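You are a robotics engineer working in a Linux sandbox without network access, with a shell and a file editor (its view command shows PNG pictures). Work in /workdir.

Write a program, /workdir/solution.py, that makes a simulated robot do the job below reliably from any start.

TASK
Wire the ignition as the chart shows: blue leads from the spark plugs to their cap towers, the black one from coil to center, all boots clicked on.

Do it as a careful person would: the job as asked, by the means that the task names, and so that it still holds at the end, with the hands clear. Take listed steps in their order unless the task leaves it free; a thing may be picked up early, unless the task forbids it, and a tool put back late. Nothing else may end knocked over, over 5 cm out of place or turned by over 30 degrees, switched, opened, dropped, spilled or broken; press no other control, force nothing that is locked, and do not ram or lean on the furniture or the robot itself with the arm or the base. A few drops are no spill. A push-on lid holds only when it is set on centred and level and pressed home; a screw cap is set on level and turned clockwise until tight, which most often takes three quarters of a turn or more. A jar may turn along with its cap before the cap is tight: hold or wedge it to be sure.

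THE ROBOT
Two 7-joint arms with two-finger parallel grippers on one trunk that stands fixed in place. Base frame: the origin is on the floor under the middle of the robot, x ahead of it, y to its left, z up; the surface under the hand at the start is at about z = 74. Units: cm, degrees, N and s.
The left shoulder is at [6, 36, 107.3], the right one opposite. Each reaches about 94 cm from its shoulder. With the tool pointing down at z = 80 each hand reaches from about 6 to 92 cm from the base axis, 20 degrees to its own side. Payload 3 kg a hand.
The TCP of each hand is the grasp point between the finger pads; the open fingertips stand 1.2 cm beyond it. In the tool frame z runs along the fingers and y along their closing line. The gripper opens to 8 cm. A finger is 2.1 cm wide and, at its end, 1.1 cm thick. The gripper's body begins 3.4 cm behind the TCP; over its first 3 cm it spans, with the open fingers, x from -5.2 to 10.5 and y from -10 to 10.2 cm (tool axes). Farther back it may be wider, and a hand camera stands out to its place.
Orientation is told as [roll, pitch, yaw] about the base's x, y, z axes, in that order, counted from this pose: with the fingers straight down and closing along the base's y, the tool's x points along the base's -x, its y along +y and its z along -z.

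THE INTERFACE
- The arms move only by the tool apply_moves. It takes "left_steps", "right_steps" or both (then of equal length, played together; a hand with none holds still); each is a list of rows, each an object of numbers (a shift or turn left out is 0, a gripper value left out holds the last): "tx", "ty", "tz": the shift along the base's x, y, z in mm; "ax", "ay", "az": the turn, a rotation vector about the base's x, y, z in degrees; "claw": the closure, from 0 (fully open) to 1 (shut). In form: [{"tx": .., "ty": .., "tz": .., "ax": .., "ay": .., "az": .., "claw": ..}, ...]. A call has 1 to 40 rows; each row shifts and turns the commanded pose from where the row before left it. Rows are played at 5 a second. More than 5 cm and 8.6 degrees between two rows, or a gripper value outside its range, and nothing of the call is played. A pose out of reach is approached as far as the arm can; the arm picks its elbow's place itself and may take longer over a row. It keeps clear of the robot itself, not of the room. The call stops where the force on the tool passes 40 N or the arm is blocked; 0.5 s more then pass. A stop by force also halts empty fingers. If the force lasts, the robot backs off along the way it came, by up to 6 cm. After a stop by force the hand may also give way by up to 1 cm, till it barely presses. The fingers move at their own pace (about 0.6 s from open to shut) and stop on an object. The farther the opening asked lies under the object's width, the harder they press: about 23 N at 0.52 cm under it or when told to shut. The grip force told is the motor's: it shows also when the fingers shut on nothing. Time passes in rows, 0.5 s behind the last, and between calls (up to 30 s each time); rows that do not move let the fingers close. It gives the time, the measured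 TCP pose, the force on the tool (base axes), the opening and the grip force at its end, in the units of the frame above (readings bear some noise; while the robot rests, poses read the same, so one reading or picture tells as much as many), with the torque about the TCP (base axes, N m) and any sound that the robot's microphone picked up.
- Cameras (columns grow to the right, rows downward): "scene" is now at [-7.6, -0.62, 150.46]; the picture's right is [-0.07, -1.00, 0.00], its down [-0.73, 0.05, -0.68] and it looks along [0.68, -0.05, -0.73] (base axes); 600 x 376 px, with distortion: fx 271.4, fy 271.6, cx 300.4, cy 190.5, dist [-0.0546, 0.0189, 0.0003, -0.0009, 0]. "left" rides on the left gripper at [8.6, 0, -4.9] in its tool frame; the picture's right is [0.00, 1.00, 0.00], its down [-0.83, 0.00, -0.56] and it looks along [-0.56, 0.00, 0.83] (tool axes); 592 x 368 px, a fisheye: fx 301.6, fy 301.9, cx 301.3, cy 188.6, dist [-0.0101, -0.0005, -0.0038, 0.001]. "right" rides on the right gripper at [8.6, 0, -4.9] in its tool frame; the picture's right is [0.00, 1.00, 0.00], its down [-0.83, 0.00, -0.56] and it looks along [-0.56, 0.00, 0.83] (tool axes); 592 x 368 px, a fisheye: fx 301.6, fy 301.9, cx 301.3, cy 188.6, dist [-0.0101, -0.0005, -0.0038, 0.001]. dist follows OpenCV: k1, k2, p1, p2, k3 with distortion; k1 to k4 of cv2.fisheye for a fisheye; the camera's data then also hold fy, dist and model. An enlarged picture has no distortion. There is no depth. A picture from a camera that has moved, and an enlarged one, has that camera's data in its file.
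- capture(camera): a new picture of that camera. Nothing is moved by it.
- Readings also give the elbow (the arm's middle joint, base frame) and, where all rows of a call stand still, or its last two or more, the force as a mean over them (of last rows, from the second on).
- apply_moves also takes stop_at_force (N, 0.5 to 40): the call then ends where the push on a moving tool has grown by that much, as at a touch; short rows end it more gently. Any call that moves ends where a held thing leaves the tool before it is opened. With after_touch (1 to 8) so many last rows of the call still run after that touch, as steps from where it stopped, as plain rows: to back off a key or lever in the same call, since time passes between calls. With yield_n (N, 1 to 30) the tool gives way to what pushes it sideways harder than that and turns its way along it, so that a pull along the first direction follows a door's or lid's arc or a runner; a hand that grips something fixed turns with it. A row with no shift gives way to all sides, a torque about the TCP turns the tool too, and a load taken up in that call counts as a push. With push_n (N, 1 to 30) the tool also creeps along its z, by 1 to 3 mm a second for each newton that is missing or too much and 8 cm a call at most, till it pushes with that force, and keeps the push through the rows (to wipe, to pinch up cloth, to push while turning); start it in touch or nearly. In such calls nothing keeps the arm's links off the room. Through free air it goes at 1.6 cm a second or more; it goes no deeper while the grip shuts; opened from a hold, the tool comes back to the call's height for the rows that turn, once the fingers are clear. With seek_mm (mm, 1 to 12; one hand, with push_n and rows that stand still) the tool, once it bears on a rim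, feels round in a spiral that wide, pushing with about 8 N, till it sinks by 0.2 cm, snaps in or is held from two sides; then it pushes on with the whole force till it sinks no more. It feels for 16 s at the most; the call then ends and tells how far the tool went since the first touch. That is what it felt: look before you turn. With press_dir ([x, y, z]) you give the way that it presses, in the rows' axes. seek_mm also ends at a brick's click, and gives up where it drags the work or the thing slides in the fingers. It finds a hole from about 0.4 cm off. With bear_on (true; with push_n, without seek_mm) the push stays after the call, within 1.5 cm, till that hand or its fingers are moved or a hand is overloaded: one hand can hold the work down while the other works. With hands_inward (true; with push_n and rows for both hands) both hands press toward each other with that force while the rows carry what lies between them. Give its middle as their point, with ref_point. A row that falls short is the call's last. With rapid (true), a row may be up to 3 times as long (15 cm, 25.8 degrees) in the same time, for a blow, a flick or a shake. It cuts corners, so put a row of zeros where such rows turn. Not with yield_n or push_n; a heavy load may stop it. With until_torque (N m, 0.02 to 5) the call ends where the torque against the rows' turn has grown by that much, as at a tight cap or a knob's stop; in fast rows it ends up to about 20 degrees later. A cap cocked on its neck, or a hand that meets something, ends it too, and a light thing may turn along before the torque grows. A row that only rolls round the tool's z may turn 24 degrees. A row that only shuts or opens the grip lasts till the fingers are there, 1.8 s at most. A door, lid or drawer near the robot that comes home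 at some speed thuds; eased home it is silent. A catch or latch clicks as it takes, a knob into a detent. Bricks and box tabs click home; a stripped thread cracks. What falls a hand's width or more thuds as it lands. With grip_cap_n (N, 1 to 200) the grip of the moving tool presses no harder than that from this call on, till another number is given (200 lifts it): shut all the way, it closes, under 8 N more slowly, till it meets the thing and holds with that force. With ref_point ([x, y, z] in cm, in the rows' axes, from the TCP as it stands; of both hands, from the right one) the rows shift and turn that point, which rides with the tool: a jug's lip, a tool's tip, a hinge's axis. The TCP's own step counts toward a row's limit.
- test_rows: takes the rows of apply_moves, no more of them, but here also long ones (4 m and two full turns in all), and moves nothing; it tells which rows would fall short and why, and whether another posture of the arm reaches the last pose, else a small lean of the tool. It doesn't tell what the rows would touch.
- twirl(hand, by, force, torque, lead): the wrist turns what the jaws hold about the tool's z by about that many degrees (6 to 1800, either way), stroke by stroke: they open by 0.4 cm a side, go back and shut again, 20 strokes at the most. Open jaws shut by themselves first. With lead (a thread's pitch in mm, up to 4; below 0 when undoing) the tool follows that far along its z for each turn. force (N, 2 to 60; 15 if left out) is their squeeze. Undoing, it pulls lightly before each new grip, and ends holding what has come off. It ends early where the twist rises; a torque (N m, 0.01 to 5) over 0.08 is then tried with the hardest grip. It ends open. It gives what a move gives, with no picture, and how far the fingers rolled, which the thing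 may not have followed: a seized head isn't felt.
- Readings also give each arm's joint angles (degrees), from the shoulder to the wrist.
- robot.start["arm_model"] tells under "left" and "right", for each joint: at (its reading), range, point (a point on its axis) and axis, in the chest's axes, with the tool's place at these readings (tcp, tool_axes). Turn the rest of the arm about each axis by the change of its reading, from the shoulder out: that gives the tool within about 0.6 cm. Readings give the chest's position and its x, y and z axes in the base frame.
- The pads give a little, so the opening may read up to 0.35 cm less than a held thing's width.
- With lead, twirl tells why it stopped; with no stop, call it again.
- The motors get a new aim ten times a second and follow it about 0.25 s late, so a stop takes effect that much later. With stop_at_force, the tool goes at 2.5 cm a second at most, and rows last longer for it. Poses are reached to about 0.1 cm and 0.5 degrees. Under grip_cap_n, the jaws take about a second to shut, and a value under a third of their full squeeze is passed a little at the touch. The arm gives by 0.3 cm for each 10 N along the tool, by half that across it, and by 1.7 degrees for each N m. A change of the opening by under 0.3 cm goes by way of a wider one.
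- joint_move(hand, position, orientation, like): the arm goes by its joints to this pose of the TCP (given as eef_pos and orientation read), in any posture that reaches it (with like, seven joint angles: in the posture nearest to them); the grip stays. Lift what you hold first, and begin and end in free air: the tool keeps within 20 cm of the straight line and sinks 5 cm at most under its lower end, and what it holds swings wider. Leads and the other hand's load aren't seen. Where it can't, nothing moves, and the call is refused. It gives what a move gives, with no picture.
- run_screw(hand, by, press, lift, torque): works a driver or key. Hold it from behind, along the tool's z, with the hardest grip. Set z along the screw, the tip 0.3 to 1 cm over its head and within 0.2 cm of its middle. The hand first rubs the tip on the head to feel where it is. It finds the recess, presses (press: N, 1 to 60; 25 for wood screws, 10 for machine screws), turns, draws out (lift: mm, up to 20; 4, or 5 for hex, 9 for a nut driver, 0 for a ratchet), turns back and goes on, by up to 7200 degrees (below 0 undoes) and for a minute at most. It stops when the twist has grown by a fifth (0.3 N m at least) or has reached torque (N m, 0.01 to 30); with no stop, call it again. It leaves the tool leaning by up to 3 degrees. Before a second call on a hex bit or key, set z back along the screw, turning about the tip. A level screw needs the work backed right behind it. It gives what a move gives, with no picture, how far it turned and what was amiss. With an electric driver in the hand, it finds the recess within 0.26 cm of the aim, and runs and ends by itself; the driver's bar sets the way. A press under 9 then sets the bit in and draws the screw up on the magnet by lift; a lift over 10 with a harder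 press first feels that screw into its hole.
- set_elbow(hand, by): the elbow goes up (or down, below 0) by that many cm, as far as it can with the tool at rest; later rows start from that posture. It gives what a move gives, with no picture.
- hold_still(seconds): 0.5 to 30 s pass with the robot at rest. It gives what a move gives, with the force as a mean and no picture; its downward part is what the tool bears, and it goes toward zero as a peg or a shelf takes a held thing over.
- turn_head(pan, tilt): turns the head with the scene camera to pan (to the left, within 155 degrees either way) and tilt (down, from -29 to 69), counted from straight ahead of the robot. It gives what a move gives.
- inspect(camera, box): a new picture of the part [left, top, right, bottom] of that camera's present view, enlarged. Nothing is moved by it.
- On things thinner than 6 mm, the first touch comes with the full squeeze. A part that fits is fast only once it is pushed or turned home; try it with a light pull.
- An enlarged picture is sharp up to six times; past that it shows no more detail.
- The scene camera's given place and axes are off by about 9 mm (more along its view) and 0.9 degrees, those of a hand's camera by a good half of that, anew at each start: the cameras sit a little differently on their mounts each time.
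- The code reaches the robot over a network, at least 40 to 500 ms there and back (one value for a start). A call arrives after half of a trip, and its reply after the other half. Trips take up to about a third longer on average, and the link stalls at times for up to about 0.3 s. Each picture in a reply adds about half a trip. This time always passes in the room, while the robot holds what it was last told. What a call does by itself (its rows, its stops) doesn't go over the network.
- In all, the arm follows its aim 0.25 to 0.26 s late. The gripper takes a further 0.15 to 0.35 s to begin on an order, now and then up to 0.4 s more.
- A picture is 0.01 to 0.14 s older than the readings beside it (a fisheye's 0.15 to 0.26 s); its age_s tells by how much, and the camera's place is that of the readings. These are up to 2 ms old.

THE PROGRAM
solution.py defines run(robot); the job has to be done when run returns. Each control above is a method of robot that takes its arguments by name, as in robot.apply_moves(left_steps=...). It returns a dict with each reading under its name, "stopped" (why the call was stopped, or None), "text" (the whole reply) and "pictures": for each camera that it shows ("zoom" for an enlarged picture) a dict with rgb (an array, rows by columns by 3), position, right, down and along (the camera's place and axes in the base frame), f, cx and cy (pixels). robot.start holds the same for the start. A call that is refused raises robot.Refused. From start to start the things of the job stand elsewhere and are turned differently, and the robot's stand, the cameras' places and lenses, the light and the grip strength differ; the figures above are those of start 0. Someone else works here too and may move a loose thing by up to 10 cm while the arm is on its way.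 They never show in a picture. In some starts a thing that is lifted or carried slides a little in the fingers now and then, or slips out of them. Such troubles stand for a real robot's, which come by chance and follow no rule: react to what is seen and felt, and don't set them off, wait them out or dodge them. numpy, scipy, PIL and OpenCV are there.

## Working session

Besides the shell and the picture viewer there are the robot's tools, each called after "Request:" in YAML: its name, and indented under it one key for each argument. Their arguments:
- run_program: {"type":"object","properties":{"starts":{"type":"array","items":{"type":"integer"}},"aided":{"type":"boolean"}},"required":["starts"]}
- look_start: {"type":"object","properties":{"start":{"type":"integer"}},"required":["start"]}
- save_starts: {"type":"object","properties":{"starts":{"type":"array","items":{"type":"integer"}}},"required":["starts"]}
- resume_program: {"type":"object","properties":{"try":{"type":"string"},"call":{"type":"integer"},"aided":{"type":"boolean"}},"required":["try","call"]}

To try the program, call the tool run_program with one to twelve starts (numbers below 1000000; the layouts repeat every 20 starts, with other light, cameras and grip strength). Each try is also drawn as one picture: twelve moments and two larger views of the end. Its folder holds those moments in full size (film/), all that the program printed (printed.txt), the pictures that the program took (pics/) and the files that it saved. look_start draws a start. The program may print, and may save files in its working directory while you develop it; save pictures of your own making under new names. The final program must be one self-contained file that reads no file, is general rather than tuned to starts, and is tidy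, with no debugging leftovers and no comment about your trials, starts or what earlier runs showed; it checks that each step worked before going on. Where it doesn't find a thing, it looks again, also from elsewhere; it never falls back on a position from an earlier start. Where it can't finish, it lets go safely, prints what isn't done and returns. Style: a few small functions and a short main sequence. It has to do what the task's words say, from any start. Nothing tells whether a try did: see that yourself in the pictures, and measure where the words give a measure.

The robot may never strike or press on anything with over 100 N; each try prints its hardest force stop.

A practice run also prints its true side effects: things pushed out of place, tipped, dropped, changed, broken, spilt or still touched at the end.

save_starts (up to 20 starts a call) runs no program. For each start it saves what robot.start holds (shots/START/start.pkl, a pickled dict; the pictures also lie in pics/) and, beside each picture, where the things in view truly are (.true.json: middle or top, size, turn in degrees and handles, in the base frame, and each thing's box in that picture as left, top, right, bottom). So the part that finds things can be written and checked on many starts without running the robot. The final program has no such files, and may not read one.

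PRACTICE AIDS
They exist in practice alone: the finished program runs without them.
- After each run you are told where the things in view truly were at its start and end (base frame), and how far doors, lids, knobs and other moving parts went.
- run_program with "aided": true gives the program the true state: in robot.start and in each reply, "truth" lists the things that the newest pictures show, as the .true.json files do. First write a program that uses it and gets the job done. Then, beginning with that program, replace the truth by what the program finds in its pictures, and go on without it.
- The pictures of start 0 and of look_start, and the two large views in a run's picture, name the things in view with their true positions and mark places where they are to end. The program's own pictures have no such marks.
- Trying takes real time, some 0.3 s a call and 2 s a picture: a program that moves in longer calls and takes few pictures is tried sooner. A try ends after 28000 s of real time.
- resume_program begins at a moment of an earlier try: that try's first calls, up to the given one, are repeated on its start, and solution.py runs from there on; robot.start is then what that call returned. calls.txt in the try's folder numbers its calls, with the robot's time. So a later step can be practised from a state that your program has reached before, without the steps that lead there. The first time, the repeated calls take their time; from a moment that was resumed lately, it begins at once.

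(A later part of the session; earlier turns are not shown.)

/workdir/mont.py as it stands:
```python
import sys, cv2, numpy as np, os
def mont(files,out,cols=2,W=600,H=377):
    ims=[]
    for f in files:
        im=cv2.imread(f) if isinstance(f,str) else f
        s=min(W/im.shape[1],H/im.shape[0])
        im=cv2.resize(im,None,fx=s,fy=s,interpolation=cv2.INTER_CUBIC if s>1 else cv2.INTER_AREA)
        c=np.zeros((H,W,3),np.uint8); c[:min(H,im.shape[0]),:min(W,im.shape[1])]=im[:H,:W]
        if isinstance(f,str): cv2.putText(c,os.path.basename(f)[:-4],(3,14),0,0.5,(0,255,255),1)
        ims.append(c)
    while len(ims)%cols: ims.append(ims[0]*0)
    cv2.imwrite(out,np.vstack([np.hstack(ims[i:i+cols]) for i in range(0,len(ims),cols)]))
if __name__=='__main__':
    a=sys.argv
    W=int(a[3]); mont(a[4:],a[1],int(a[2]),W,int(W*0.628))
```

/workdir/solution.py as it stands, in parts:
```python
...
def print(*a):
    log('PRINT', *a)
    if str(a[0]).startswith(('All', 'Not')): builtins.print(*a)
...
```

Request:
run_program:
  starts: [26,28,22,20,32]

```text
start 26: the program ran to its end; ended at 965 s after 622 calls; force stops 0; side effects: spark lead is still touched; picture: runs/047_start26/film.png
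truly, at the start (base frame, cm): blue spark lead middle [64.0, 16.5, 75.6]; blue lead boot middle [80.4, 16.5, 76.3], turned 180.0 degrees; blue lead boot middle [47.6, 16.5, 76.3], turned 0.0 degrees; blue spark lead middle [64.0, 21.3, 75.6]; blue lead boot middle [80.4, 21.3, 76.3], turned 180.0 degrees; blue lead boot middle [47.6, 21.3, 76.3], turned 0.0 degrees; blue spark lead middle [64.0, 26.1, 75.6]; blue lead boot middle [80.4, 26.1, 76.3], turned 180.0 degrees; blue lead boot middle [47.6, 26.1, 76.3], turned 0.0 degrees; blue spark lead middle [64.0, 30.9, 75.6]; blue lead boot middle [80.4, 30.9, 76.3], turned 180.0 degrees; blue lead boot middle [47.6, 30.9, 76.3], turned 0.0 degrees; blue spark lead middle [64.0, -33.8, 75.6]; blue lead boot middle [80.4, -33.8, 76.3], turned 180.0 degrees; blue lead boot middle [47.6, -33.8, 76.3], turned 0.0 degrees; blue spark lead middle [64.0, -38.6, 75.6]
truly, at the end (base frame, cm): blue spark lead middle [64.0, 16.5, 75.6]; blue lead boot middle [80.4, 16.5, 76.3], turned 180.0 degrees; blue lead boot middle [47.6, 16.5, 76.3], turned 0.0 degrees; blue spark lead middle [62.2, -0.9, 86.5]; blue lead boot middle [55.9, -11.4, 82.0], turned 45.0 degrees; blue lead boot middle [69.3, 0.6, 87.3], turned 109.0 degrees; blue spark lead middle [69.0, -16.9, 85.2]; blue lead boot middle [56.1, -16.4, 81.9], turned 7.0 degrees; blue lead boot middle [73.9, -8.2, 87.1], turned -80.0 degrees; blue spark lead middle [64.5, 2.6, 86.4]; blue lead boot middle [73.5, -1.7, 87.2], turned 116.0 degrees; blue lead boot middle [56.1, -2.6, 82.2], turned 10.0 degrees; blue spark lead middle [64.0, -33.8, 75.6]; blue lead boot middle [80.4, -33.8, 76.3], turned 180.0 degrees; blue lead boot middle [47.6, -33.8, 76.3], turned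 0.0 degrees; blue spark lead middle [64.0, -38.6, 75.6]
gave up

start 28: the program ran to its end; ended at 923 s after 605 calls; force stops 0; side effects: none; picture: runs/047_start28/film.png
truly, at the start (base frame, cm): blue spark lead middle [64.0, 16.5, 75.6]; blue lead boot middle [80.4, 16.5, 76.3], turned 180.0 degrees; blue lead boot middle [47.6, 16.5, 76.3], turned 0.0 degrees; blue spark lead middle [64.0, 21.3, 75.6]; blue lead boot middle [80.4, 21.3, 76.3], turned 180.0 degrees; blue lead boot middle [47.6, 21.3, 76.3], turned 0.0 degrees; blue spark lead middle [64.0, 26.1, 75.6]; blue lead boot middle [80.4, 26.1, 76.3], turned 180.0 degrees; blue lead boot middle [47.6, 26.1, 76.3], turned 0.0 degrees; blue spark lead middle [64.0, 30.9, 75.6]; blue lead boot middle [80.4, 30.9, 76.3], turned 180.0 degrees; blue lead boot middle [47.6, 30.9, 76.3], turned 0.0 degrees; blue spark lead middle [64.0, -33.8, 75.6]; blue lead boot middle [80.4, -33.8, 76.3], turned 180.0 degrees; blue lead boot middle [47.6, -33.8, 76.3], turned 0.0 degrees; blue spark lead middle [64.0, -38.6, 75.6]
truly, at the end (base frame, cm): blue spark lead middle [63.2, -9.1, 84.3]; blue lead boot middle [56.0, 1.6, 82.0], turned -25.0 degrees; blue lead boot middle [69.3, -10.6, 87.1], turned -106.0 degrees; blue spark lead middle [63.4, -0.4, 83.7]; blue lead boot middle [69.3, 0.6, 87.1], turned 105.0 degrees; blue lead boot middle [56.0, -11.5, 81.9], turned 32.0 degrees; blue spark lead middle [69.6, -15.9, 84.9]; blue lead boot middle [56.2, -16.4, 81.9], turned 13.0 degrees; blue lead boot middle [73.9, -8.1, 87.1], turned -79.0 degrees; blue spark lead middle [67.4, 3.9, 83.4]; blue lead boot middle [73.8, -1.9, 87.1], turned 96.0 degrees; blue lead boot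 middle [56.1, -2.4, 81.9], turned 24.0 degrees; blue spark lead middle [62.5, -13.8, 84.8]; blue lead boot middle [56.0, -7.5, 82.0], turned -19.0 degrees; blue lead boot middle [65.0, -8.0, 87.3], turned -104.0 degrees; blue spark lead middle [62.5, 7.3, 86.3]
gave up

start 22: the program ran to its end; ended at 1002 s after 614 calls; force stops 0; side effects: none; picture: runs/047_start22/film.png
truly, at the start (base frame, cm): blue spark lead middle [64.0, 16.5, 75.6]; blue lead boot middle [80.4, 16.5, 76.3], turned -180.0 degrees; blue lead boot middle [47.6, 16.5, 76.3], turned 0.0 degrees; blue spark lead middle [64.0, 21.3, 75.6]; blue lead boot middle [80.4, 21.3, 76.3], turned -180.0 degrees; blue lead boot middle [47.6, 21.3, 76.3], turned 0.0 degrees; blue spark lead middle [64.0, 26.1, 75.6]; blue lead boot middle [80.4, 26.1, 76.3], turned -180.0 degrees; blue lead boot middle [47.6, 26.1, 76.3], turned 0.0 degrees; blue spark lead middle [64.0, 30.9, 75.6]; blue lead boot middle [80.4, 30.9, 76.3], turned -180.0 degrees; blue lead boot middle [47.6, 30.9, 76.3], turned 0.0 degrees; blue spark lead middle [64.0, -33.8, 75.6]; blue lead boot middle [80.4, -33.8, 76.3], turned -180.0 degrees; blue lead boot middle [47.6, -33.8, 76.3], turned 0.0 degrees; blue spark lead middle [64.0, -38.6, 75.6]
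truly, at the end (base frame, cm): blue spark lead middle [63.1, -9.1, 85.1]; blue lead boot middle [56.0, 1.6, 82.0], turned -27.0 degrees; blue lead boot middle [69.3, -10.6, 87.1], turned -105.0 degrees; blue spark lead middle [63.7, -0.4, 84.1]; blue lead boot middle [69.3, 0.6, 87.1], turned 105.0 degrees; blue lead boot middle [56.0, -11.6, 82.0], turned 32.0 degrees; blue spark lead middle [69.2, -16.7, 85.2]; blue lead boot middle [73.9, -8.1, 87.1], turned -80.0 degrees; blue lead boot middle [56.1, -16.4, 81.9], turned 9.0 degrees; blue spark lead middle [67.1, 3.4, 83.9]; blue lead boot middle [73.8, -1.9, 87.2], turned 100.0 degrees; blue lead boot middle [56.1, -2.5, 81.9], turned 20.0 degrees; blue spark lead middle [64.0, -33.8, 75.6]; blue lead boot middle [80.4, -33.8, 76.3], turned -180.0 degrees; blue lead boot middle [47.6, -33.8, 76.3], turned 0.0 degrees; blue spark lead middle [65.2, 7.6, 85.4]
gave up

start 20: the program ran to its end; ended at 848 s after 461 calls; force stops 0; side effects: none; picture: runs/047_start20/film.png
truly, at the start (base frame, cm): blue spark lead middle [64.0, 16.5, 75.6]; blue lead boot middle [80.4, 16.5, 76.3], turned 180.0 degrees; blue lead boot middle [47.6, 16.5, 76.3], turned 0.0 degrees; blue spark lead middle [64.0, 21.3, 75.6]; blue lead boot middle [80.4, 21.3, 76.3], turned 180.0 degrees; blue lead boot middle [47.6, 21.3, 76.3], turned 0.0 degrees; blue spark lead middle [64.0, 26.1, 75.6]; blue lead boot middle [80.4, 26.1, 76.3], turned 180.0 degrees; blue lead boot middle [47.6, 26.1, 76.3], turned 0.0 degrees; blue spark lead middle [64.0, 30.9, 75.6]; blue lead boot middle [80.4, 30.9, 76.3], turned 180.0 degrees; blue lead boot middle [47.6, 30.9, 76.3], turned 0.0 degrees; blue spark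 lead middle [64.0, -33.8, 75.6]; blue lead boot middle [80.4, -33.8, 76.3], turned 180.0 degrees; blue lead boot middle [47.6, -33.8, 76.3], turned 0.0 degrees; blue spark lead middle [64.0, -38.6, 75.6]
truly, at the end (base frame, cm): blue spark lead middle [63.9, 16.5, 75.6]; blue lead boot middle [80.3, 16.5, 76.3], turned -179.0 degrees; blue lead boot middle [47.6, 16.5, 76.3], turned 0.0 degrees; blue spark lead middle [62.9, -0.4, 84.2]; blue lead boot middle [56.0, -11.5, 82.0], turned 36.0 degrees; blue lead boot middle [69.3, 0.6, 87.1], turned 105.0 degrees; blue spark lead middle [69.1, -16.7, 85.2]; blue lead boot middle [56.1, -16.4, 81.9], turned 9.0 degrees; blue lead boot middle [73.9, -8.1, 87.1], turned -81.0 degrees; blue spark lead middle [67.2, 3.5, 84.1]; blue lead boot middle [73.8, -1.9, 87.1], turned 98.0 degrees; blue lead boot middle [56.1, -2.5, 81.9], turned 19.0 degrees; blue spark lead middle [64.0, -33.8, 75.6]; blue lead boot middle [80.4, -33.8, 76.3], turned 180.0 degrees; blue lead boot middle [47.6, -33.8, 76.3], turned 0.0 degrees; blue spark lead middle [64.0, -38.6, 75.6]
gave up

start 32: the program ran to its end; ended at 1354 s after 836 calls; force stops 0; side effects: none; picture: runs/047_start32/film.png
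truly, at the start (base frame, cm): blue spark lead middle [64.0, 16.5, 75.6]; blue lead boot middle [80.4, 16.5, 76.3], turned -180.0 degrees; blue lead boot middle [47.6, 16.5, 76.3], turned 0.0 degrees; blue spark lead middle [64.0, 21.3, 75.6]; blue lead boot middle [80.4, 21.3, 76.3], turned -180.0 degrees; blue lead boot middle [47.6, 21.3, 76.3], turned 0.0 degrees; blue spark lead middle [64.0, 26.1, 75.6]; blue lead boot middle [80.4, 26.1, 76.3], turned -180.0 degrees; blue lead boot middle [47.6, 26.1, 76.3], turned 0.0 degrees; blue spark lead middle [64.0, 30.9, 75.6]; blue lead boot middle [80.4, 30.9, 76.3], turned -180.0 degrees; blue lead boot middle [47.6, 30.9, 76.3], turned 0.0 degrees; blue spark lead middle [64.0, -33.8, 75.6]; blue lead boot middle [80.4, -33.8, 76.3], turned -180.0 degrees; blue lead boot middle [47.6, -33.8, 76.3], turned 0.0 degrees; blue spark lead middle [64.0, -38.6, 75.6]
truly, at the end (base frame, cm): blue spark lead middle [63.8, -8.1, 85.1]; blue lead boot middle [56.0, 1.7, 82.0], turned -21.0 degrees; blue lead boot middle [69.3, -10.6, 87.1], turned -105.0 degrees; blue spark lead middle [63.2, -1.1, 84.2]; blue lead boot middle [69.4, 0.6, 87.1], turned 103.0 degrees; blue lead boot middle [56.0, -11.5, 82.0], turned 36.0 degrees; blue spark lead middle [69.0, -17.0, 85.1]; blue lead boot middle [56.1, -16.4, 81.9], turned 9.0 degrees; blue lead boot middle [73.9, -8.1, 87.1], turned -81.0 degrees; blue spark lead middle [67.5, 3.4, 84.0]; blue lead boot middle [73.8, -1.9, 87.1], turned 96.0 degrees; blue lead boot middle [56.1, -2.5, 81.9], turned 19.0 degrees; blue spark lead middle [84.1, -48.6, 74.9]; blue lead boot middle [74.3, -42.3, 75.2], turned -25.0 degrees; blue lead boot middle [79.6, -58.6, 75.8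], turned 46.0 degrees; blue spark lead middle [65.6, 7.8, 85.3]
Not done: lead 4, coil lead, the last check
```

```bash
cd /workdir; cp main2.py solution.py; for d in runs/047*; do echo "== $d" $(grep "^#" $d/out.txt | tail -1 | cut -c1-60); grep -E "^(PRINT|FAULT|LEAD|SIDE|   LAID|Traceback)" $d/out.txt | cut -c1-90 | sed -e 's/^LEAD \(lead .\|coil lead\).*/LEAD \1/' | uniq -c | awk '{$1=($1>1?$1"x":""); printf "%s |", $0} END {print ""}' | cut -c1-1500; done; tail -5 runs/047_start26/out.txt | sed -e "s/[(),']//g" | cut -c1-200;  grep -h -E "pop|pick_cable.*\[-?[0-9]+, -?[0-9]+, -[3-9]" runs/047_start26/out.txt | sed -e "s/[(),']//g" | cut -c1-200; n=$(grep -n "LAID OUT" runs/047_start32/out.txt | head -1 | cut -d: -f1); sed -n "$((n-12)),$((n+30))p" runs/047_start32/out.txt | sed -e "s/[(),']//g" | grep -v "park" | cut -c1-220
```

```text
== runs/047_start20 #461 848.0 park<park_empty ('r', [51.99, -34.01, 104.98], [0
 LEAD lead 3 | LEAD lead 6 | LEAD lead 5 | FAULT fit1 left 15 19 | PRINT lead 5: the left hand lost its boot | FAULT lift right 16 20 | PRINT lead 5: the right hand lost its boot | PRINT lead 5: no blue cable lies in the open | LAID OUT | PRINT lead 5: the right hand needs a better grip |
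== runs/047_start22 #614 1001.6 release<click_on<fit ('r', [65.19, -2.65, 87.32]
 LEAD lead 3 | PRINT lead 3: the left hand lost its boot | LEAD lead 6 | PRINT lead 6: the left hand lost its boot | PRINT lead 6: the left hand needs a better grip | LEAD lead 5 | LEAD lead 2 | LEAD lead 1 | FAULT fit1 left 15 19 | PRINT lead 1: the left hand lost its boot | FAULT lift right 3 26 | PRINT lead 1: the right hand lost its boot | LAID OUT | PRINT lead 1: the left hand needs a better grip |
== runs/047_start26 #622 965.0 release<click_on<fit ('r', [69.51, -0.74, 87.93],
 LEAD lead 3 | LEAD lead 6 | LEAD lead 5 | FAULT fit1 left 4 19 | PRINT lead 5: the left hand lost its boot | FAULT lift right 16 24 | PRINT lead 5: the right hand lost its boot | PRINT lead 5: stopped in row 17 (right hand): the force on the tool changed by as much as | LAID OUT | PRINT lead 5: the left hand needs a better grip | PRINT lead 5: the boot does not click on |2x PRINT lead 5: the right hand needs a better grip |
== runs/047_start28 #605 922.5 park<park_empty ('l', [52.04, 34.03, 104.98], [0,
 LEAD lead 3 | LEAD lead 6 | LEAD lead 5 | LEAD lead 2 | LEAD lead 1 | LEAD lead 4 | FAULT fit1 right 8 18 | PRINT lead 4: the right hand lost its boot | FAULT lift left 10 23 | PRINT lead 4: the left hand lost its boot | LAID OUT | PRINT lead 4: the right hand needs a better grip |
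== runs/047_start32 #836 1353.8 park ('r', [78.47, -59.0, 96.79], [10, 3, 42], [
 LEAD lead 3 | LEAD lead 6 | LEAD lead 5 | LEAD lead 2 | LEAD lead 1 | LEAD lead 4 | FAULT fit1 right 8 19 | PRINT lead 4: the right hand lost its boot | FAULT lift left 5 24 | PRINT lead 4: the left hand lost its boot | PRINT lead 4: stopped in row 12 (right hand): the force on the tool changed by as much as | LAID OUT | PRINT lead 4: the right hand needs a better grip | PRINT lead 4: the boot does not click on | PRINT lead 4: the right hand needs a better grip | PRINT lead 4: the boot does not click on | LAID OUT |17x PRINT lead 4: a hand fell short of its aim | PRINT Stopped: lead 4 cannot be fitted | PRINT Not done: lead 4, coil lead, the last check |
#618 948.4 click_on<fit r [69.87 -0.69 89.93] [1 16 110] [0 1 0] 1.69 39
#619 950.5 click_on<fit r [69.75 -0.44 88.97] [0 15 110] [-2 0 5] 1.69 39
#620 960.6 click_on<fit r [69.54 -0.79 88.18] [-8 15 112] [-1 0 2] 1.69 39 the right tool went since the first touch: [-0.21 -0.31 -0.78] stopped in row 5 right hand: it sank and bears again or is hel
#621 963.0 click_on<fit r [69.56 -0.79 87.76] [-8 15 112] [-5 -4 6] 1.69 39 heard: snap
#622 965.0 release<click_on<fit r [69.51 -0.74 87.93] [-9 15 112] [-1 0 3] 2.71 0
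#262 349.4 scan<pick_cable<lay_out<lay_out l [53.81 2.66 101.06] [0 -25 -45] [0 0 1] 7.99 0
#266 352.7 scan<pick_cable<lay_out<lay_out l [63.37 6.66 101.37] [0 -25 -90] [0 0 0] 7.99 0
#278 368.8 scan<pick_cable<lay_out<lay_out r [59.11 -2.72 104.73] [0 -5 -45] [0 1 0] 8.02 0
#326 434.1 scan<pick_cable<lay_out<lay_out l [53.67 2.72 101.45] [0 -26 -45] [0 0 1] 7.99 0
#330 437.4 scan<pick_cable<lay_out<lay_out l [63.33 6.6 101.04] [0 -25 -90] [0 -1 1] 7.99 0
#342 453.3 scan<pick_cable<lay_out<lay_out r [59.16 -2.64 104.94] [0 -5 -45] [0 0 0] 7.97 0
#365 481.7 pick_cable<lay_out<lay_out l [52.97 5.42 89.86] [0 0 -90] [0 0 0] 1.58 0
#366 484.7 pick_cable<lay_out<lay_out l [52.86 5.39 83.91] [0 0 -90] [-1 0 0] 1.58 0
#367 485.9 pick_cable<lay_out<lay_out l [52.84 5.39 83.84] [0 0 -90] [-1 -1 0] 0.61 38
#368 490.9 draw_up<_draw<pick_cable<lay_out<lay_out l [52.68 5.39 94.82] [0 0 -90] [0 0 0] 0.61 39
#372 499.9 pick_cable<lay_out<lay_out l [56.22 1.26 111.18] [0 0 -90] [0 0 0] 0.61 39
#508 762.5 unplug l [55.39 -11.71 85.34] [1 -10 17] [-1 0 0] 1.71 39 heard: pop
#559 775.5 release<pick_cable<lay_out<lay_out r [52.02 -34.01 105.04] [0 0 0] [0 0 -1] 2.81 0
#560 778.7 pick_cable<lay_out<lay_out r [63.03 -5.59 96.09] [0 0 60] [-1 -1 -1] 2.81 0
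#561 781.6 pick_cable<lay_out<lay_out r [63.03 -5.62 90.04] [0 0 60] [1 0 0] 2.81 0
#562 783.0 pick_cable<lay_out<lay_out r [63.04 -5.63 90.03] [0 0 60] [0 0 0] 0.62 37
#563 788.0 draw_up<_draw<pick_cable<lay_out<lay_out r [63.05 -5.68 101.07] [0 0 60] [-1 0 -1] 0.62 37
#567 794.6 pick_cable<lay_out<lay_out r [60.96 -3.58 111.03] [0 0 60] [0 0 0] 0.62 38
#568 810.9 lay_out<lay_out r [55.89 -27.63 125.96] [0 0 27] [0 0 0] 0.62 37
#569 826.9 lay_out<lay_out r [54.05 -46.81 107.89] [0 0 0] [0 0 0] 0.62 37
#570 841.9 lay_out<lay_out r [78.9 -46.79 81.98] [0 0 0] [1 0 1] 0.62 37
   LAID OUT
#580 852.0 release<pick r [51.97 -33.99 105.01] [0 0 0] [1 0 0] 2.72 0
#581 854.6 pick r [65.15 -44.68 88.96] [0 0 0] [0 0 0] 2.72 0
   FIT 584 pick right score 0.51 [ 65.65 -44.74  74.35] [-125.   -5.   23.]  4.9s
#585 862.0 pick r [67.63 -43.94 89.0] [0 0 23] [1 -1 -1] 2.72 0
#586 863.4 seize<pick r [67.69 -43.84 79.44] [0 0 23] [0 0 0] 2.72 0
   FIT 589 seize<pick right score 0.43 [ 66.12 -44.21  73.95] [-108.  -14.   22.] vs guess [0.6  0.2  0.51] [16.9  5.2 -7.5]  0.9s
#590 866.4 grab<seize<pick r [68.11 -43.35 78.2] [0 0 22] [0 0 0] 2.72 0
#591 868.1 grab<seize<pick r [68.14 -43.4 75.44] [0 0 22] [1 0 1] 2.72 0
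#592 869.5 grab<seize<pick r [68.1 -43.52 75.44] [0 0 22] [0 0 0] 0.62 37
#593 871.2 draw_up<_draw<pick r [68.03 -43.49 78.41] [0 0 22] [0 0 0] 0.62 37
#594 878.0 hang<catch r [52.88 -30.27 134.93] [0 14 -18] [0 0 -1] 0.62 36
#595 879.2 release<catch l [52.03 33.98 105.02] [0 0 0] [0 0 1] 5.58 0
#596 885.7 catch l [61.47 -23.7 104.0] [-180 -79 90] [1 0 0] 5.58 0
   FIT 599 free_boot<untwist<catch left score 0.50 [ 57.22 -30.74 111.35] [  74.  -75. -129.] vs guess [ 5.5  -4.3   1.96] [ 34.8  12.2 -13.7]  5.2s
#603 895.8 untwist<catch r [58.19 -30.26 129.57] [0 14 -53] [0 0 -1] 0.62 37
   FIT 606 free_boot<untwist<catch left score 0.45 [ 61.31 -32.75 105.92] [  49.  -64. -132.] vs guess [-0.05 -0.22  0.34] [  6.3  22.2 -18.7]  7.2s
#610 907.5 catch l [60.78 -28.35 106.68] [61 -68 -145] [0 -1 0] 5.58 0
#611 908.5 grab<catch l [60.95 -30.49 106.25] [62 -68 -147] [0 0 0] 5.58 0
#612 910.1 grab<catch l [61.5 -33.21 105.82] [61 -68 -145] [0 0 0] 5.58 0
#613 911.7 grab<catch l [61.5 -33.24 105.79] [62 -68 -146] [0 -1 -1] 1.91 37
#614 916.3 spread<catch l [59.89 -2.01 102.17] [0 -7 -90] [0 0 0] 1.91 37 r [59.94 -27.81 102.26] [0 -7 90] [0 0 0] 0.62 37
   FIT 617 check_grip<catch right score 0.31 [ 58.03 -31.03 100.61] [-107.  -16.   93.] vs guess [-1.13 -1.07  1.63] [ 1.2 -3.9  3.9]  2.0s
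   FIT 617 check_grip<catch right score 0.32 [ 58.11 -31.15 100.74] [-116.  -10.   84.] vs guess [-1.19 -1.21  1.51] [-9.6  1.1 12.2]  5.2s
PRINT lead 4: the right hand needs a better grip
#620 926.5 lift<hang<catch l [59.92 -2.01 102.14] [0 -7 -90] [0 0 0] 1.85 37 r [59.94 -27.8 102.26] [0 -7 90] [0 0 0] 0.62 37
#621 929.0 spread<hang<catch l [59.92 8.09 124.62] [0 -7 -90] [1 0 0] 1.85 37 r [60.08 -17.83 124.43] [0 -7 90] [-1 1 -1] 0.62 36
#622 930.8 release<hang<catch r [60.08 -17.9 124.39] [0 -7 90] [0 0 1] 7.99 0
```

```bash
cd /workdir && cp main2.py solution.py && python3 -c "import solution; print('import ok')" && awk '{ if (length($0)>m) m=length($0) } END {print "longest line", m, "lines", NR}' solution.py && grep -c -i -E "dev|debug|truth|SALT" solution.py; tail -20 solution.py
```

```text
import ok
longest line 128 lines 837
0
    return {lead.name for lead, _ in ends}


def run(robot):
    cell, undone = Cell(robot), ['all leads']
    try:
        cell.park_empty()
        leads = plan(cell, survey(cell))
        undone = [lead.name for lead in leads] + ['the last check']
        for lead in leads:
            wire(cell, lead)
            undone.remove(lead.name)
        cell.park_empty()
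        undone = sorted(unseated(cell, leads) | unseen(cell, leads))
    except Trouble as trouble:
        print('Stopped:', trouble)
        for hand in [*SIDE] * 2:  # one hand may be in the other's way at first
            with suppress(Trouble):
                cell.park(hand)
    print('Not done: ' + ', '.join(undone) if undone else 'All seven leads are clicked on.')
```

Request:
run_program:
  starts: [8013,8114,8215,8316,8417,8518,8619,8720,8807,8903]

```text
start 8013: the program ran to its end; ended at 891 s after 579 calls; force stops 0; side effects: none; picture: runs/048_start8013/film.png
truly, at the start (base frame, cm): blue spark lead middle [64.0, 16.5, 75.6]; blue lead boot middle [80.4, 16.5, 76.3], turned 180.0 degrees; blue lead boot middle [47.6, 16.5, 76.3], turned 0.0 degrees; blue spark lead middle [64.0, 21.3, 75.6]; blue lead boot middle [80.4, 21.3, 76.3], turned 180.0 degrees; blue lead boot middle [47.6, 21.3, 76.3], turned 0.0 degrees; blue spark lead middle [64.0, 26.1, 75.6]; blue lead boot middle [80.4, 26.1, 76.3], turned 180.0 degrees; blue lead boot middle [47.6, 26.1, 76.3], turned 0.0 degrees; blue spark lead middle [64.0, 30.9, 75.6]; blue lead boot middle [80.4, 30.9, 76.3], turned 180.0 degrees; blue lead boot middle [47.6, 30.9, 76.3], turned 0.0 degrees; blue spark lead middle [64.0, -33.8, 75.6]; blue lead boot middle [80.4, -33.8, 76.3], turned 180.0 degrees; blue lead boot middle [47.6, -33.8, 76.3], turned 0.0 degrees; blue spark lead middle [64.0, -38.6, 75.6]
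truly, at the end (base frame, cm): blue spark lead middle [63.4, -9.1, 84.0]; blue lead boot middle [56.1, 1.6, 81.9], turned -24.0 degrees; blue lead boot middle [69.3, -10.6, 87.1], turned -105.0 degrees; blue spark lead middle [63.9, -0.6, 83.7]; blue lead boot middle [69.3, 0.6, 87.1], turned 104.0 degrees; blue lead boot middle [56.0, -11.6, 81.9], turned 33.0 degrees; blue spark lead middle [69.1, -17.1, 85.0]; blue lead boot middle [56.1, -16.4, 81.9], turned 8.0 degrees; blue lead boot middle [73.9, -8.1, 87.1], turned -80.0 degrees; blue spark lead middle [67.3, 3.6, 83.4]; blue lead boot middle [73.7, -1.9, 87.1], turned 100.0 degrees; blue lead boot middle [56.1, -2.5, 81.9], turned 20.0 degrees; blue spark lead middle [62.2, -14.1, 84.5]; blue lead boot middle [65.0, -8.1, 87.1], turned -104.0 degrees; blue lead boot middle [56.0, -7.5, 81.9], turned -22.0 degrees; blue spark lead middle [65.0, 7.8, 85.9]
All seven leads are clicked on.

start 8114: the program ran to its end; ended at 1100 s after 684 calls; force stops 0; side effects: none; picture: runs/048_start8114/film.png
truly, at the start (base frame, cm): blue spark lead middle [64.0, 16.5, 75.6]; blue lead boot middle [80.4, 16.5, 76.3], turned 180.0 degrees; blue lead boot middle [47.6, 16.5, 76.3], turned 0.0 degrees; blue spark lead middle [64.0, 21.3, 75.6]; blue lead boot middle [80.4, 21.3, 76.3], turned 180.0 degrees; blue lead boot middle [47.6, 21.3, 76.3], turned 0.0 degrees; blue spark lead middle [64.0, 26.1, 75.6]; blue lead boot middle [80.4, 26.1, 76.3], turned 180.0 degrees; blue lead boot middle [47.6, 26.1, 76.3], turned 0.0 degrees; blue spark lead middle [64.0, 30.9, 75.6]; blue lead boot middle [80.4, 30.9, 76.3], turned 180.0 degrees; blue lead boot middle [47.6, 30.9, 76.3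], turned 0.0 degrees; blue spark lead middle [64.0, -33.8, 75.6]; blue lead boot middle [80.4, -33.8, 76.3], turned 180.0 degrees; blue lead boot middle [47.6, -33.8, 76.3], turned 0.0 degrees; blue spark lead middle [64.0, -38.6, 75.6]
truly, at the end (base frame, cm): blue spark lead middle [63.7, -8.1, 85.0]; blue lead boot middle [56.1, 1.7, 81.9], turned -19.0 degrees; blue lead boot middle [69.3, -10.6, 87.1], turned -105.0 degrees; blue spark lead middle [63.0, -0.7, 83.6]; blue lead boot middle [69.3, 0.6, 87.1], turned 109.0 degrees; blue lead boot middle [56.0, -11.6, 81.9], turned 31.0 degrees; blue spark lead middle [69.1, -17.2, 84.9]; blue lead boot middle [73.9, -8.1, 87.1], turned -80.0 degrees; blue lead boot middle [56.1, -16.4, 81.9], turned 8.0 degrees; blue spark lead middle [67.6, 3.5, 83.4]; blue lead boot middle [73.8, -1.9, 87.1], turned 93.0 degrees; blue lead boot middle [56.1, -2.5, 81.9], turned 22.0 degrees; blue spark lead middle [62.0, -14.2, 84.5]; blue lead boot middle [65.0, -8.1, 87.1], turned -104.0 degrees; blue lead boot middle [56.1, -7.6, 81.9], turned -24.0 degrees; blue spark lead middle [64.0, 8.0, 86.5]
lead 6: the left hand lost its boot
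lead 6: the left hand needs a better grip
coil lead: the right hand lost its boot
coil lead: there is no room to take that boot
All seven leads are clicked on.

start 8215: the program ran to its end; ended at 990 s after 586 calls; force stops 0; side effects: none; picture: runs/048_start8215/film.png
truly, at the start (base frame, cm): blue spark lead middle [64.0, 16.5, 75.6]; blue lead boot middle [80.4, 16.5, 76.3], turned -180.0 degrees; blue lead boot middle [47.6, 16.5, 76.3], turned 0.0 degrees; blue spark lead middle [64.0, 21.3, 75.6]; blue lead boot middle [80.4, 21.3, 76.3], turned -180.0 degrees; blue lead boot middle [47.6, 21.3, 76.3], turned 0.0 degrees; blue spark lead middle [64.0, 26.1, 75.6]; blue lead boot middle [80.4, 26.1, 76.3], turned -180.0 degrees; blue lead boot middle [47.6, 26.1, 76.3], turned 0.0 degrees; blue spark lead middle [64.0, 30.9, 75.6]; blue lead boot middle [80.4, 30.9, 76.3], turned -180.0 degrees; blue lead boot middle [47.6, 30.9, 76.3], turned 0.0 degrees; blue spark lead middle [64.0, -33.8, 75.6]; blue lead boot middle [80.4, -33.8, 76.3], turned -180.0 degrees; blue lead boot middle [47.6, -33.8, 76.3], turned 0.0 degrees; blue spark lead middle [64.0, -38.6, 75.6]
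truly, at the end (base frame, cm): blue spark lead middle [63.5, -9.1, 84.0]; blue lead boot middle [56.1, 1.6, 81.9], turned -27.0 degrees; blue lead boot middle [69.3, -10.6, 87.1], turned -106.0 degrees; blue spark lead middle [63.5, -0.7, 83.7]; blue lead boot middle [69.3, 0.6, 87.1], turned 105.0 degrees; blue lead boot middle [56.1, -11.6, 81.9], turned 30.0 degrees; blue spark lead middle [69.1, -17.1, 85.0]; blue lead boot middle [56.1, -16.4, 81.9], turned 8.0 degrees; blue lead boot middle [73.9, -8.1, 87.1], turned -79.0 degrees; blue spark lead middle [67.4, 3.5, 83.7]; blue lead boot middle [73.8, -1.9, 87.1], turned 97.0 degrees; blue lead boot middle [56.1, -2.5, 81.9], turned 21.0 degrees; blue spark lead middle [62.4, -14.2, 84.5]; blue lead boot middle [65.0, -8.1, 87.1], turned -104.0 degrees; blue lead boot middle [56.1, -7.6, 81.9], turned -24.0 degrees; blue spark lead middle [65.4, 7.8, 84.8]
All seven leads are clicked on.

start 8316: the program ran to its end; ended at 898 s after 579 calls; force stops 0; side effects: none; picture: runs/048_start8316/film.png
truly, at the start (base frame, cm): blue spark lead middle [64.0, 16.5, 75.6]; blue lead boot middle [80.4, 16.5, 76.3], turned 180.0 degrees; blue lead boot middle [47.6, 16.5, 76.3], turned 0.0 degrees; blue spark lead middle [64.0, 21.3, 75.6]; blue lead boot middle [80.4, 21.3, 76.3], turned 180.0 degrees; blue lead boot middle [47.6, 21.3, 76.3], turned 0.0 degrees; blue spark lead middle [64.0, 26.1, 75.6]; blue lead boot middle [80.4, 26.1, 76.3], turned 180.0 degrees; blue lead boot middle [47.6, 26.1, 76.3], turned 0.0 degrees; blue spark lead middle [64.0, 30.9, 75.6]; blue lead boot middle [80.4, 30.9, 76.3], turned 180.0 degrees; blue lead boot middle [47.6, 30.9, 76.3],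 turned 0.0 degrees; blue spark lead middle [64.0, -33.8, 75.6]; blue lead boot middle [80.4, -33.8, 76.3], turned 180.0 degrees; blue lead boot middle [47.6, -33.8, 76.3], turned 0.0 degrees; blue spark lead middle [64.0, -38.6, 75.6]
truly, at the end (base frame, cm): blue spark lead middle [63.5, -9.2, 83.9]; blue lead boot middle [56.0, 1.6, 81.9], turned -28.0 degrees; blue lead boot middle [69.4, -10.6, 87.1], turned -104.0 degrees; blue spark lead middle [63.3, -0.3, 83.5]; blue lead boot middle [69.3, 0.6, 87.1], turned 104.0 degrees; blue lead boot middle [56.0, -11.5, 81.9], turned 35.0 degrees; blue spark lead middle [69.0, -16.9, 85.3]; blue lead boot middle [56.1, -16.4, 81.9], turned 9.0 degrees; blue lead boot middle [73.9, -8.1, 87.1], turned -80.0 degrees; blue spark lead middle [67.8, 3.3, 83.8]; blue lead boot middle [73.8, -1.9, 87.1], turned 96.0 degrees; blue lead boot middle [56.1, -2.5, 81.9], turned 21.0 degrees; blue spark lead middle [61.2, -13.1, 84.8]; blue lead boot middle [65.0, -8.1, 87.1], turned -106.0 degrees; blue lead boot middle [56.1, -7.5, 81.9], turned -21.0 degrees; blue spark lead middle [65.4, 7.7, 85.0]
All seven leads are clicked on.

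start 8417: the program ran to its end; ended at 975 s after 586 calls; force stops 0; side effects: none; picture: runs/048_start8417/film.png
truly, at the start (base frame, cm): blue spark lead middle [64.0, 16.5, 75.6]; blue lead boot middle [80.4, 16.5, 76.3], turned 180.0 degrees; blue lead boot middle [47.6, 16.5, 76.3], turned 0.0 degrees; blue spark lead middle [64.0, 21.3, 75.6]; blue lead boot middle [80.4, 21.3, 76.3], turned 180.0 degrees; blue lead boot middle [47.6, 21.3, 76.3], turned 0.0 degrees; blue spark lead middle [64.0, 26.1, 75.6]; blue lead boot middle [80.4, 26.1, 76.3], turned 180.0 degrees; blue lead boot middle [47.6, 26.1, 76.3], turned 0.0 degrees; blue spark lead middle [64.0, 30.9, 75.6]; blue lead boot middle [80.4, 30.9, 76.3], turned 180.0 degrees; blue lead boot middle [47.6, 30.9, 76.3], turned 0.0 degrees; blue spark lead middle [64.0, -33.8, 75.6]; blue lead boot middle [80.4, -33.8, 76.3], turned 180.0 degrees; blue lead boot middle [47.6, -33.8, 76.3], turned 0.0 degrees; blue spark lead middle [64.0, -38.6, 75.6]
truly, at the end (base frame, cm): blue spark lead middle [63.4, -9.2, 84.0]; blue lead boot middle [56.0, 1.6, 81.9], turned -29.0 degrees; blue lead boot middle [69.3, -10.6, 87.1], turned -104.0 degrees; blue spark lead middle [63.2, -0.4, 83.6]; blue lead boot middle [69.3, 0.6, 87.1], turned 106.0 degrees; blue lead boot middle [56.1, -11.5, 81.9], turned 34.0 degrees; blue spark lead middle [69.0, -16.8, 85.2]; blue lead boot middle [56.1, -16.4, 81.9], turned 9.0 degrees; blue lead boot middle [73.9, -8.1, 87.1], turned -80.0 degrees; blue spark lead middle [67.3, 3.6, 83.4]; blue lead boot middle [73.8, -1.9, 87.1], turned 97.0 degrees; blue lead boot middle [56.1, -2.5, 81.9], turned 22.0 degrees; blue spark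 lead middle [62.9, -14.2, 84.3]; blue lead boot middle [65.0, -8.1, 87.1], turned -103.0 degrees; blue lead boot middle [56.1, -7.6, 81.9], turned -23.0 degrees; blue spark lead middle [65.4, 7.8, 85.0]
All seven leads are clicked on.

start 8518: the program ran to its end; ended at 948 s after 581 calls; force stops 0; side effects: none; picture: runs/048_start8518/film.png
truly, at the start (base frame, cm): blue spark lead middle [64.0, 16.5, 75.6]; blue lead boot middle [80.4, 16.5, 76.3], turned -180.0 degrees; blue lead boot middle [47.6, 16.5, 76.3], turned 0.0 degrees; blue spark lead middle [64.0, 21.3, 75.6]; blue lead boot middle [80.4, 21.3, 76.3], turned -180.0 degrees; blue lead boot middle [47.6, 21.3, 76.3], turned 0.0 degrees; blue spark lead middle [64.0, 26.1, 75.6]; blue lead boot middle [80.4, 26.1, 76.3], turned -180.0 degrees; blue lead boot middle [47.6, 26.1, 76.3], turned 0.0 degrees; blue spark lead middle [64.0, 30.9, 75.6]; blue lead boot middle [80.4, 30.9, 76.3], turned -180.0 degrees; blue lead boot middle [47.6, 30.9, 76.3], turned 0.0 degrees; blue spark lead middle [64.0, -33.8, 75.6]; blue lead boot middle [80.4, -33.8, 76.3], turned -180.0 degrees; blue lead boot middle [47.6, -33.8, 76.3], turned 0.0 degrees; blue spark lead middle [64.0, -38.6, 75.6]
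truly, at the end (base frame, cm): blue spark lead middle [63.6, -8.8, 84.0]; blue lead boot middle [56.1, 1.6, 81.9], turned -25.0 degrees; blue lead boot middle [69.4, -10.6, 87.1], turned -104.0 degrees; blue spark lead middle [63.3, -0.3, 83.5]; blue lead boot middle [69.3, 0.6, 87.1], turned 104.0 degrees; blue lead boot middle [56.1, -11.5, 81.9], turned 35.0 degrees; blue spark lead middle [69.1, -16.8, 85.2]; blue lead boot middle [56.1, -16.4, 81.9], turned 9.0 degrees; blue lead boot middle [73.9, -8.1, 87.1], turned -81.0 degrees; blue spark lead middle [67.4, 3.7, 83.0]; blue lead boot middle [73.7, -1.9, 87.1], turned 98.0 degrees; blue lead boot middle [56.1, -2.4, 81.9], turned 25.0 degrees; blue spark lead middle [62.5, -14.4, 84.3]; blue lead boot middle [65.0, -8.1, 87.1], turned -104.0 degrees; blue lead boot middle [56.0, -7.5, 81.9], turned -24.0 degrees; blue spark lead middle [65.6, 7.5, 84.4]
All seven leads are clicked on.

start 8619: the program ran to its end; ended at 883 s after 586 calls; force stops 0; side effects: none; picture: runs/048_start8619/film.png
truly, at the start (base frame, cm): blue spark lead middle [64.0, 16.5, 75.6]; blue lead boot middle [80.4, 16.5, 76.3], turned 180.0 degrees; blue lead boot middle [47.6, 16.5, 76.3], turned 0.0 degrees; blue spark lead middle [64.0, 21.3, 75.6]; blue lead boot middle [80.4, 21.3, 76.3], turned 180.0 degrees; blue lead boot middle [47.6, 21.3, 76.3], turned 0.0 degrees; blue spark lead middle [64.0, 26.1, 75.6]; blue lead boot middle [80.4, 26.1, 76.3], turned 180.0 degrees; blue lead boot middle [47.6, 26.1, 76.3], turned 0.0 degrees; blue spark lead middle [64.0, 30.9, 75.6]; blue lead boot middle [80.4, 30.9, 76.3], turned 180.0 degrees; blue lead boot middle [47.6, 30.9, 76.3],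 turned 0.0 degrees; blue spark lead middle [64.0, -33.8, 75.6]; blue lead boot middle [80.4, -33.8, 76.3], turned 180.0 degrees; blue lead boot middle [47.6, -33.8, 76.3], turned 0.0 degrees; blue spark lead middle [64.0, -38.6, 75.6]
truly, at the end (base frame, cm): blue spark lead middle [63.6, -8.5, 84.1]; blue lead boot middle [56.1, 1.7, 81.9], turned -21.0 degrees; blue lead boot middle [69.3, -10.6, 87.1], turned -105.0 degrees; blue spark lead middle [63.4, -0.7, 83.7]; blue lead boot middle [69.3, 0.6, 87.1], turned 105.0 degrees; blue lead boot middle [56.1, -11.6, 81.9], turned 29.0 degrees; blue spark lead middle [69.2, -17.1, 85.0]; blue lead boot middle [56.1, -16.4, 81.9], turned 7.0 degrees; blue lead boot middle [73.9, -8.1, 87.1], turned -79.0 degrees; blue spark lead middle [67.5, 3.5, 83.4]; blue lead boot middle [73.8, -1.9, 87.1], turned 95.0 degrees; blue lead boot middle [56.1, -2.5, 81.9], turned 23.0 degrees; blue spark lead middle [62.1, -14.2, 84.5]; blue lead boot middle [65.0, -8.1, 87.1], turned -104.0 degrees; blue lead boot middle [56.1, -7.6, 81.9], turned -23.0 degrees; blue spark lead middle [65.5, 7.7, 84.9]
All seven leads are clicked on.

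start 8720: the program ran to its end; ended at 983 s after 586 calls; force stops 0; side effects: none; picture: runs/048_start8720/film.png
truly, at the start (base frame, cm): blue spark lead middle [64.0, 16.5, 75.6]; blue lead boot middle [80.4, 16.5, 76.3], turned -180.0 degrees; blue lead boot middle [47.6, 16.5, 76.3], turned 0.0 degrees; blue spark lead middle [64.0, 21.3, 75.6]; blue lead boot middle [80.4, 21.3, 76.3], turned -180.0 degrees; blue lead boot middle [47.6, 21.3, 76.3], turned 0.0 degrees; blue spark lead middle [64.0, 26.1, 75.6]; blue lead boot middle [80.4, 26.1, 76.3], turned -180.0 degrees; blue lead boot middle [47.6, 26.1, 76.3], turned 0.0 degrees; blue spark lead middle [64.0, 30.9, 75.6]; blue lead boot middle [80.4, 30.9, 76.3], turned -180.0 degrees; blue lead boot middle [47.6, 30.9, 76.3], turned 0.0 degrees; blue spark lead middle [64.0, -33.8, 75.6]; blue lead boot middle [80.4, -33.8, 76.3], turned -180.0 degrees; blue lead boot middle [47.6, -33.8, 76.3], turned 0.0 degrees; blue spark lead middle [64.0, -38.6, 75.6]
truly, at the end (base frame, cm): blue spark lead middle [63.8, -8.7, 84.3]; blue lead boot middle [56.1, 1.7, 81.9], turned -23.0 degrees; blue lead boot middle [69.3, -10.6, 87.1], turned -105.0 degrees; blue spark lead middle [63.3, -0.3, 83.6]; blue lead boot middle [69.3, 0.6, 87.1], turned 105.0 degrees; blue lead boot middle [56.0, -11.5, 81.9], turned 35.0 degrees; blue spark lead middle [69.1, -17.1, 85.0]; blue lead boot middle [56.1, -16.4, 81.9], turned 8.0 degrees; blue lead boot middle [73.9, -8.1, 87.1], turned -80.0 degrees; blue spark lead middle [67.4, 3.6, 83.1]; blue lead boot middle [73.8, -1.9, 87.1], turned 98.0 degrees; blue lead boot middle [56.1, -2.4, 81.9], turned 23.0 degrees; blue spark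 lead middle [62.2, -14.0, 84.6]; blue lead boot middle [65.0, -8.1, 87.1], turned -105.0 degrees; blue lead boot middle [56.0, -7.5, 81.9], turned -24.0 degrees; blue spark lead middle [65.5, 7.7, 84.6]
All seven leads are clicked on.

start 8807: the program ran to its end; ended at 962 s after 640 calls; force stops 0; side effects: none; picture: runs/048_start8807/film.png
truly, at the start (base frame, cm): blue spark lead middle [64.0, 16.5, 75.6]; blue lead boot middle [80.4, 16.5, 76.3], turned 180.0 degrees; blue lead boot middle [47.6, 16.5, 76.3], turned 0.0 degrees; blue spark lead middle [64.0, 21.3, 75.6]; blue lead boot middle [80.4, 21.3, 76.3], turned 180.0 degrees; blue lead boot middle [47.6, 21.3, 76.3], turned 0.0 degrees; blue spark lead middle [64.0, 26.1, 75.6]; blue lead boot middle [80.4, 26.1, 76.3], turned 180.0 degrees; blue lead boot middle [47.6, 26.1, 76.3], turned 0.0 degrees; blue spark lead middle [64.0, 30.9, 75.6]; blue lead boot middle [80.4, 30.9, 76.3], turned 180.0 degrees; blue lead boot middle [47.6, 30.9, 76.3], turned 0.0 degrees; blue spark lead middle [64.0, -33.8, 75.6]; blue lead boot middle [80.4, -33.8, 76.3], turned 180.0 degrees; blue lead boot middle [47.6, -33.8, 76.3], turned 0.0 degrees; blue spark lead middle [64.0, -38.6, 75.6]
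truly, at the end (base frame, cm): blue spark lead middle [63.6, -8.7, 84.1]; blue lead boot middle [56.1, 1.7, 81.9], turned -21.0 degrees; blue lead boot middle [69.3, -10.6, 87.1], turned -105.0 degrees; blue spark lead middle [63.2, -0.3, 83.5]; blue lead boot middle [69.3, 0.6, 87.1], turned 105.0 degrees; blue lead boot middle [56.1, -11.5, 81.9], turned 36.0 degrees; blue spark lead middle [69.2, -16.7, 85.1]; blue lead boot middle [56.1, -16.4, 81.9], turned 9.0 degrees; blue lead boot middle [73.9, -8.1, 87.1], turned -80.0 degrees; blue spark lead middle [67.1, 3.7, 83.5]; blue lead boot middle [73.7, -1.9, 87.1], turned 101.0 degrees; blue lead boot middle [56.1, -2.4, 81.9], turned 23.0 degrees; blue spark lead middle [62.5, -14.2, 84.5]; blue lead boot middle [65.0, -8.1, 87.1], turned -105.0 degrees; blue lead boot middle [56.0, -7.6, 81.9], turned -23.0 degrees; blue spark lead middle [65.4, 7.9, 85.1]
coil lead: the right hand lost its boot
coil lead: the right hand needs a better grip
All seven leads are clicked on.

start 8903: the program ran to its end; ended at 863 s after 579 calls; force stops 0; side effects: none; picture: runs/048_start8903/film.png
truly, at the start (base frame, cm): blue spark lead middle [64.0, 16.5, 75.6]; blue lead boot middle [80.4, 16.5, 76.3], turned 180.0 degrees; blue lead boot middle [47.6, 16.5, 76.3], turned 0.0 degrees; blue spark lead middle [64.0, 21.3, 75.6]; blue lead boot middle [80.4, 21.3, 76.3], turned 180.0 degrees; blue lead boot middle [47.6, 21.3, 76.3], turned 0.0 degrees; blue spark lead middle [64.0, 26.1, 75.6]; blue lead boot middle [80.4, 26.1, 76.3], turned 180.0 degrees; blue lead boot middle [47.6, 26.1, 76.3], turned 0.0 degrees; blue spark lead middle [64.0, 30.9, 75.6]; blue lead boot middle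 [80.4, 30.9, 76.3], turned 180.0 degrees; blue lead boot middle [47.6, 30.9, 76.3], turned 0.0 degrees; blue spark lead middle [64.0, -33.8, 75.6]; blue lead boot middle [80.4, -33.8, 76.3], turned 180.0 degrees; blue lead boot middle [47.6, -33.8, 76.3], turned 0.0 degrees; blue spark lead middle [64.0, -38.6, 75.6]
truly, at the end (base frame, cm): blue spark lead middle [63.3, -9.2, 84.0]; blue lead boot middle [56.1, 1.6, 81.9], turned -27.0 degrees; blue lead boot middle [69.3, -10.6, 87.1], turned -105.0 degrees; blue spark lead middle [63.7, -0.4, 84.0]; blue lead boot middle [69.3, 0.6, 87.1], turned 105.0 degrees; blue lead boot middle [56.0, -11.6, 81.9], turned 34.0 degrees; blue spark lead middle [69.1, -16.8, 85.2]; blue lead boot middle [56.1, -16.4, 81.9], turned 9.0 degrees; blue lead boot middle [74.0, -8.1, 87.1], turned -79.0 degrees; blue spark lead middle [67.4, 3.8, 83.6]; blue lead boot middle [73.8, -1.9, 87.1], turned 95.0 degrees; blue lead boot middle [56.1, -2.5, 81.9], turned 22.0 degrees; blue spark lead middle [62.7, -14.1, 84.4]; blue lead boot middle [65.0, -8.1, 87.1], turned -104.0 degrees; blue lead boot middle [56.1, -7.5, 81.9], turned -22.0 degrees; blue spark lead middle [65.3, 7.9, 85.1]
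All seven leads are clicked on.
```

```bash
cd /workdir && cmp solution.py main2.py && echo same && wc -l solution.py && ls runs | tail -15 && cat endm.py && ls runs/048_start8013 && ls runs/048_start8013/pics | tail -8
```

```text
same
837 solution.py
047_start20
047_start22
047_start26
047_start28
047_start32
048_start8013
048_start8114
048_start8215
048_start8316
048_start8417
048_start8518
048_start8619
048_start8720
048_start8807
048_start8903
import glob, cv2, numpy as np, sys
from mont import mont
run=sys.argv[1]; S=sys.argv[2:]
for k in range(0,len(S),4):
    ims=[]
    for s in S[k:k+4]:
        fs=sorted(glob.glob(f'runs/{run}_start{s}/pics/*_zoom.png'))
        for f in fs[-2:]:
            im=cv2.imread(f); im=cv2.resize(im,None,fx=500/im.shape[0],fy=500/im.shape[0],interpolation=cv2.INTER_CUBIC)
            cv2.putText(im,s+' '+f[-12:-9],(3,18),0,.6,(0,255,255),2); ims.append(im)
    mont(ims,f'end_{k//4}.jpg',4,500,500)
calls.txt
film
film.png
pics
printed.txt
solution.py
552_right.json
552_right.png
553_zoom.json
553_zoom.png
624_scene.json
624_scene.png
625_zoom.json
625_zoom.png
```

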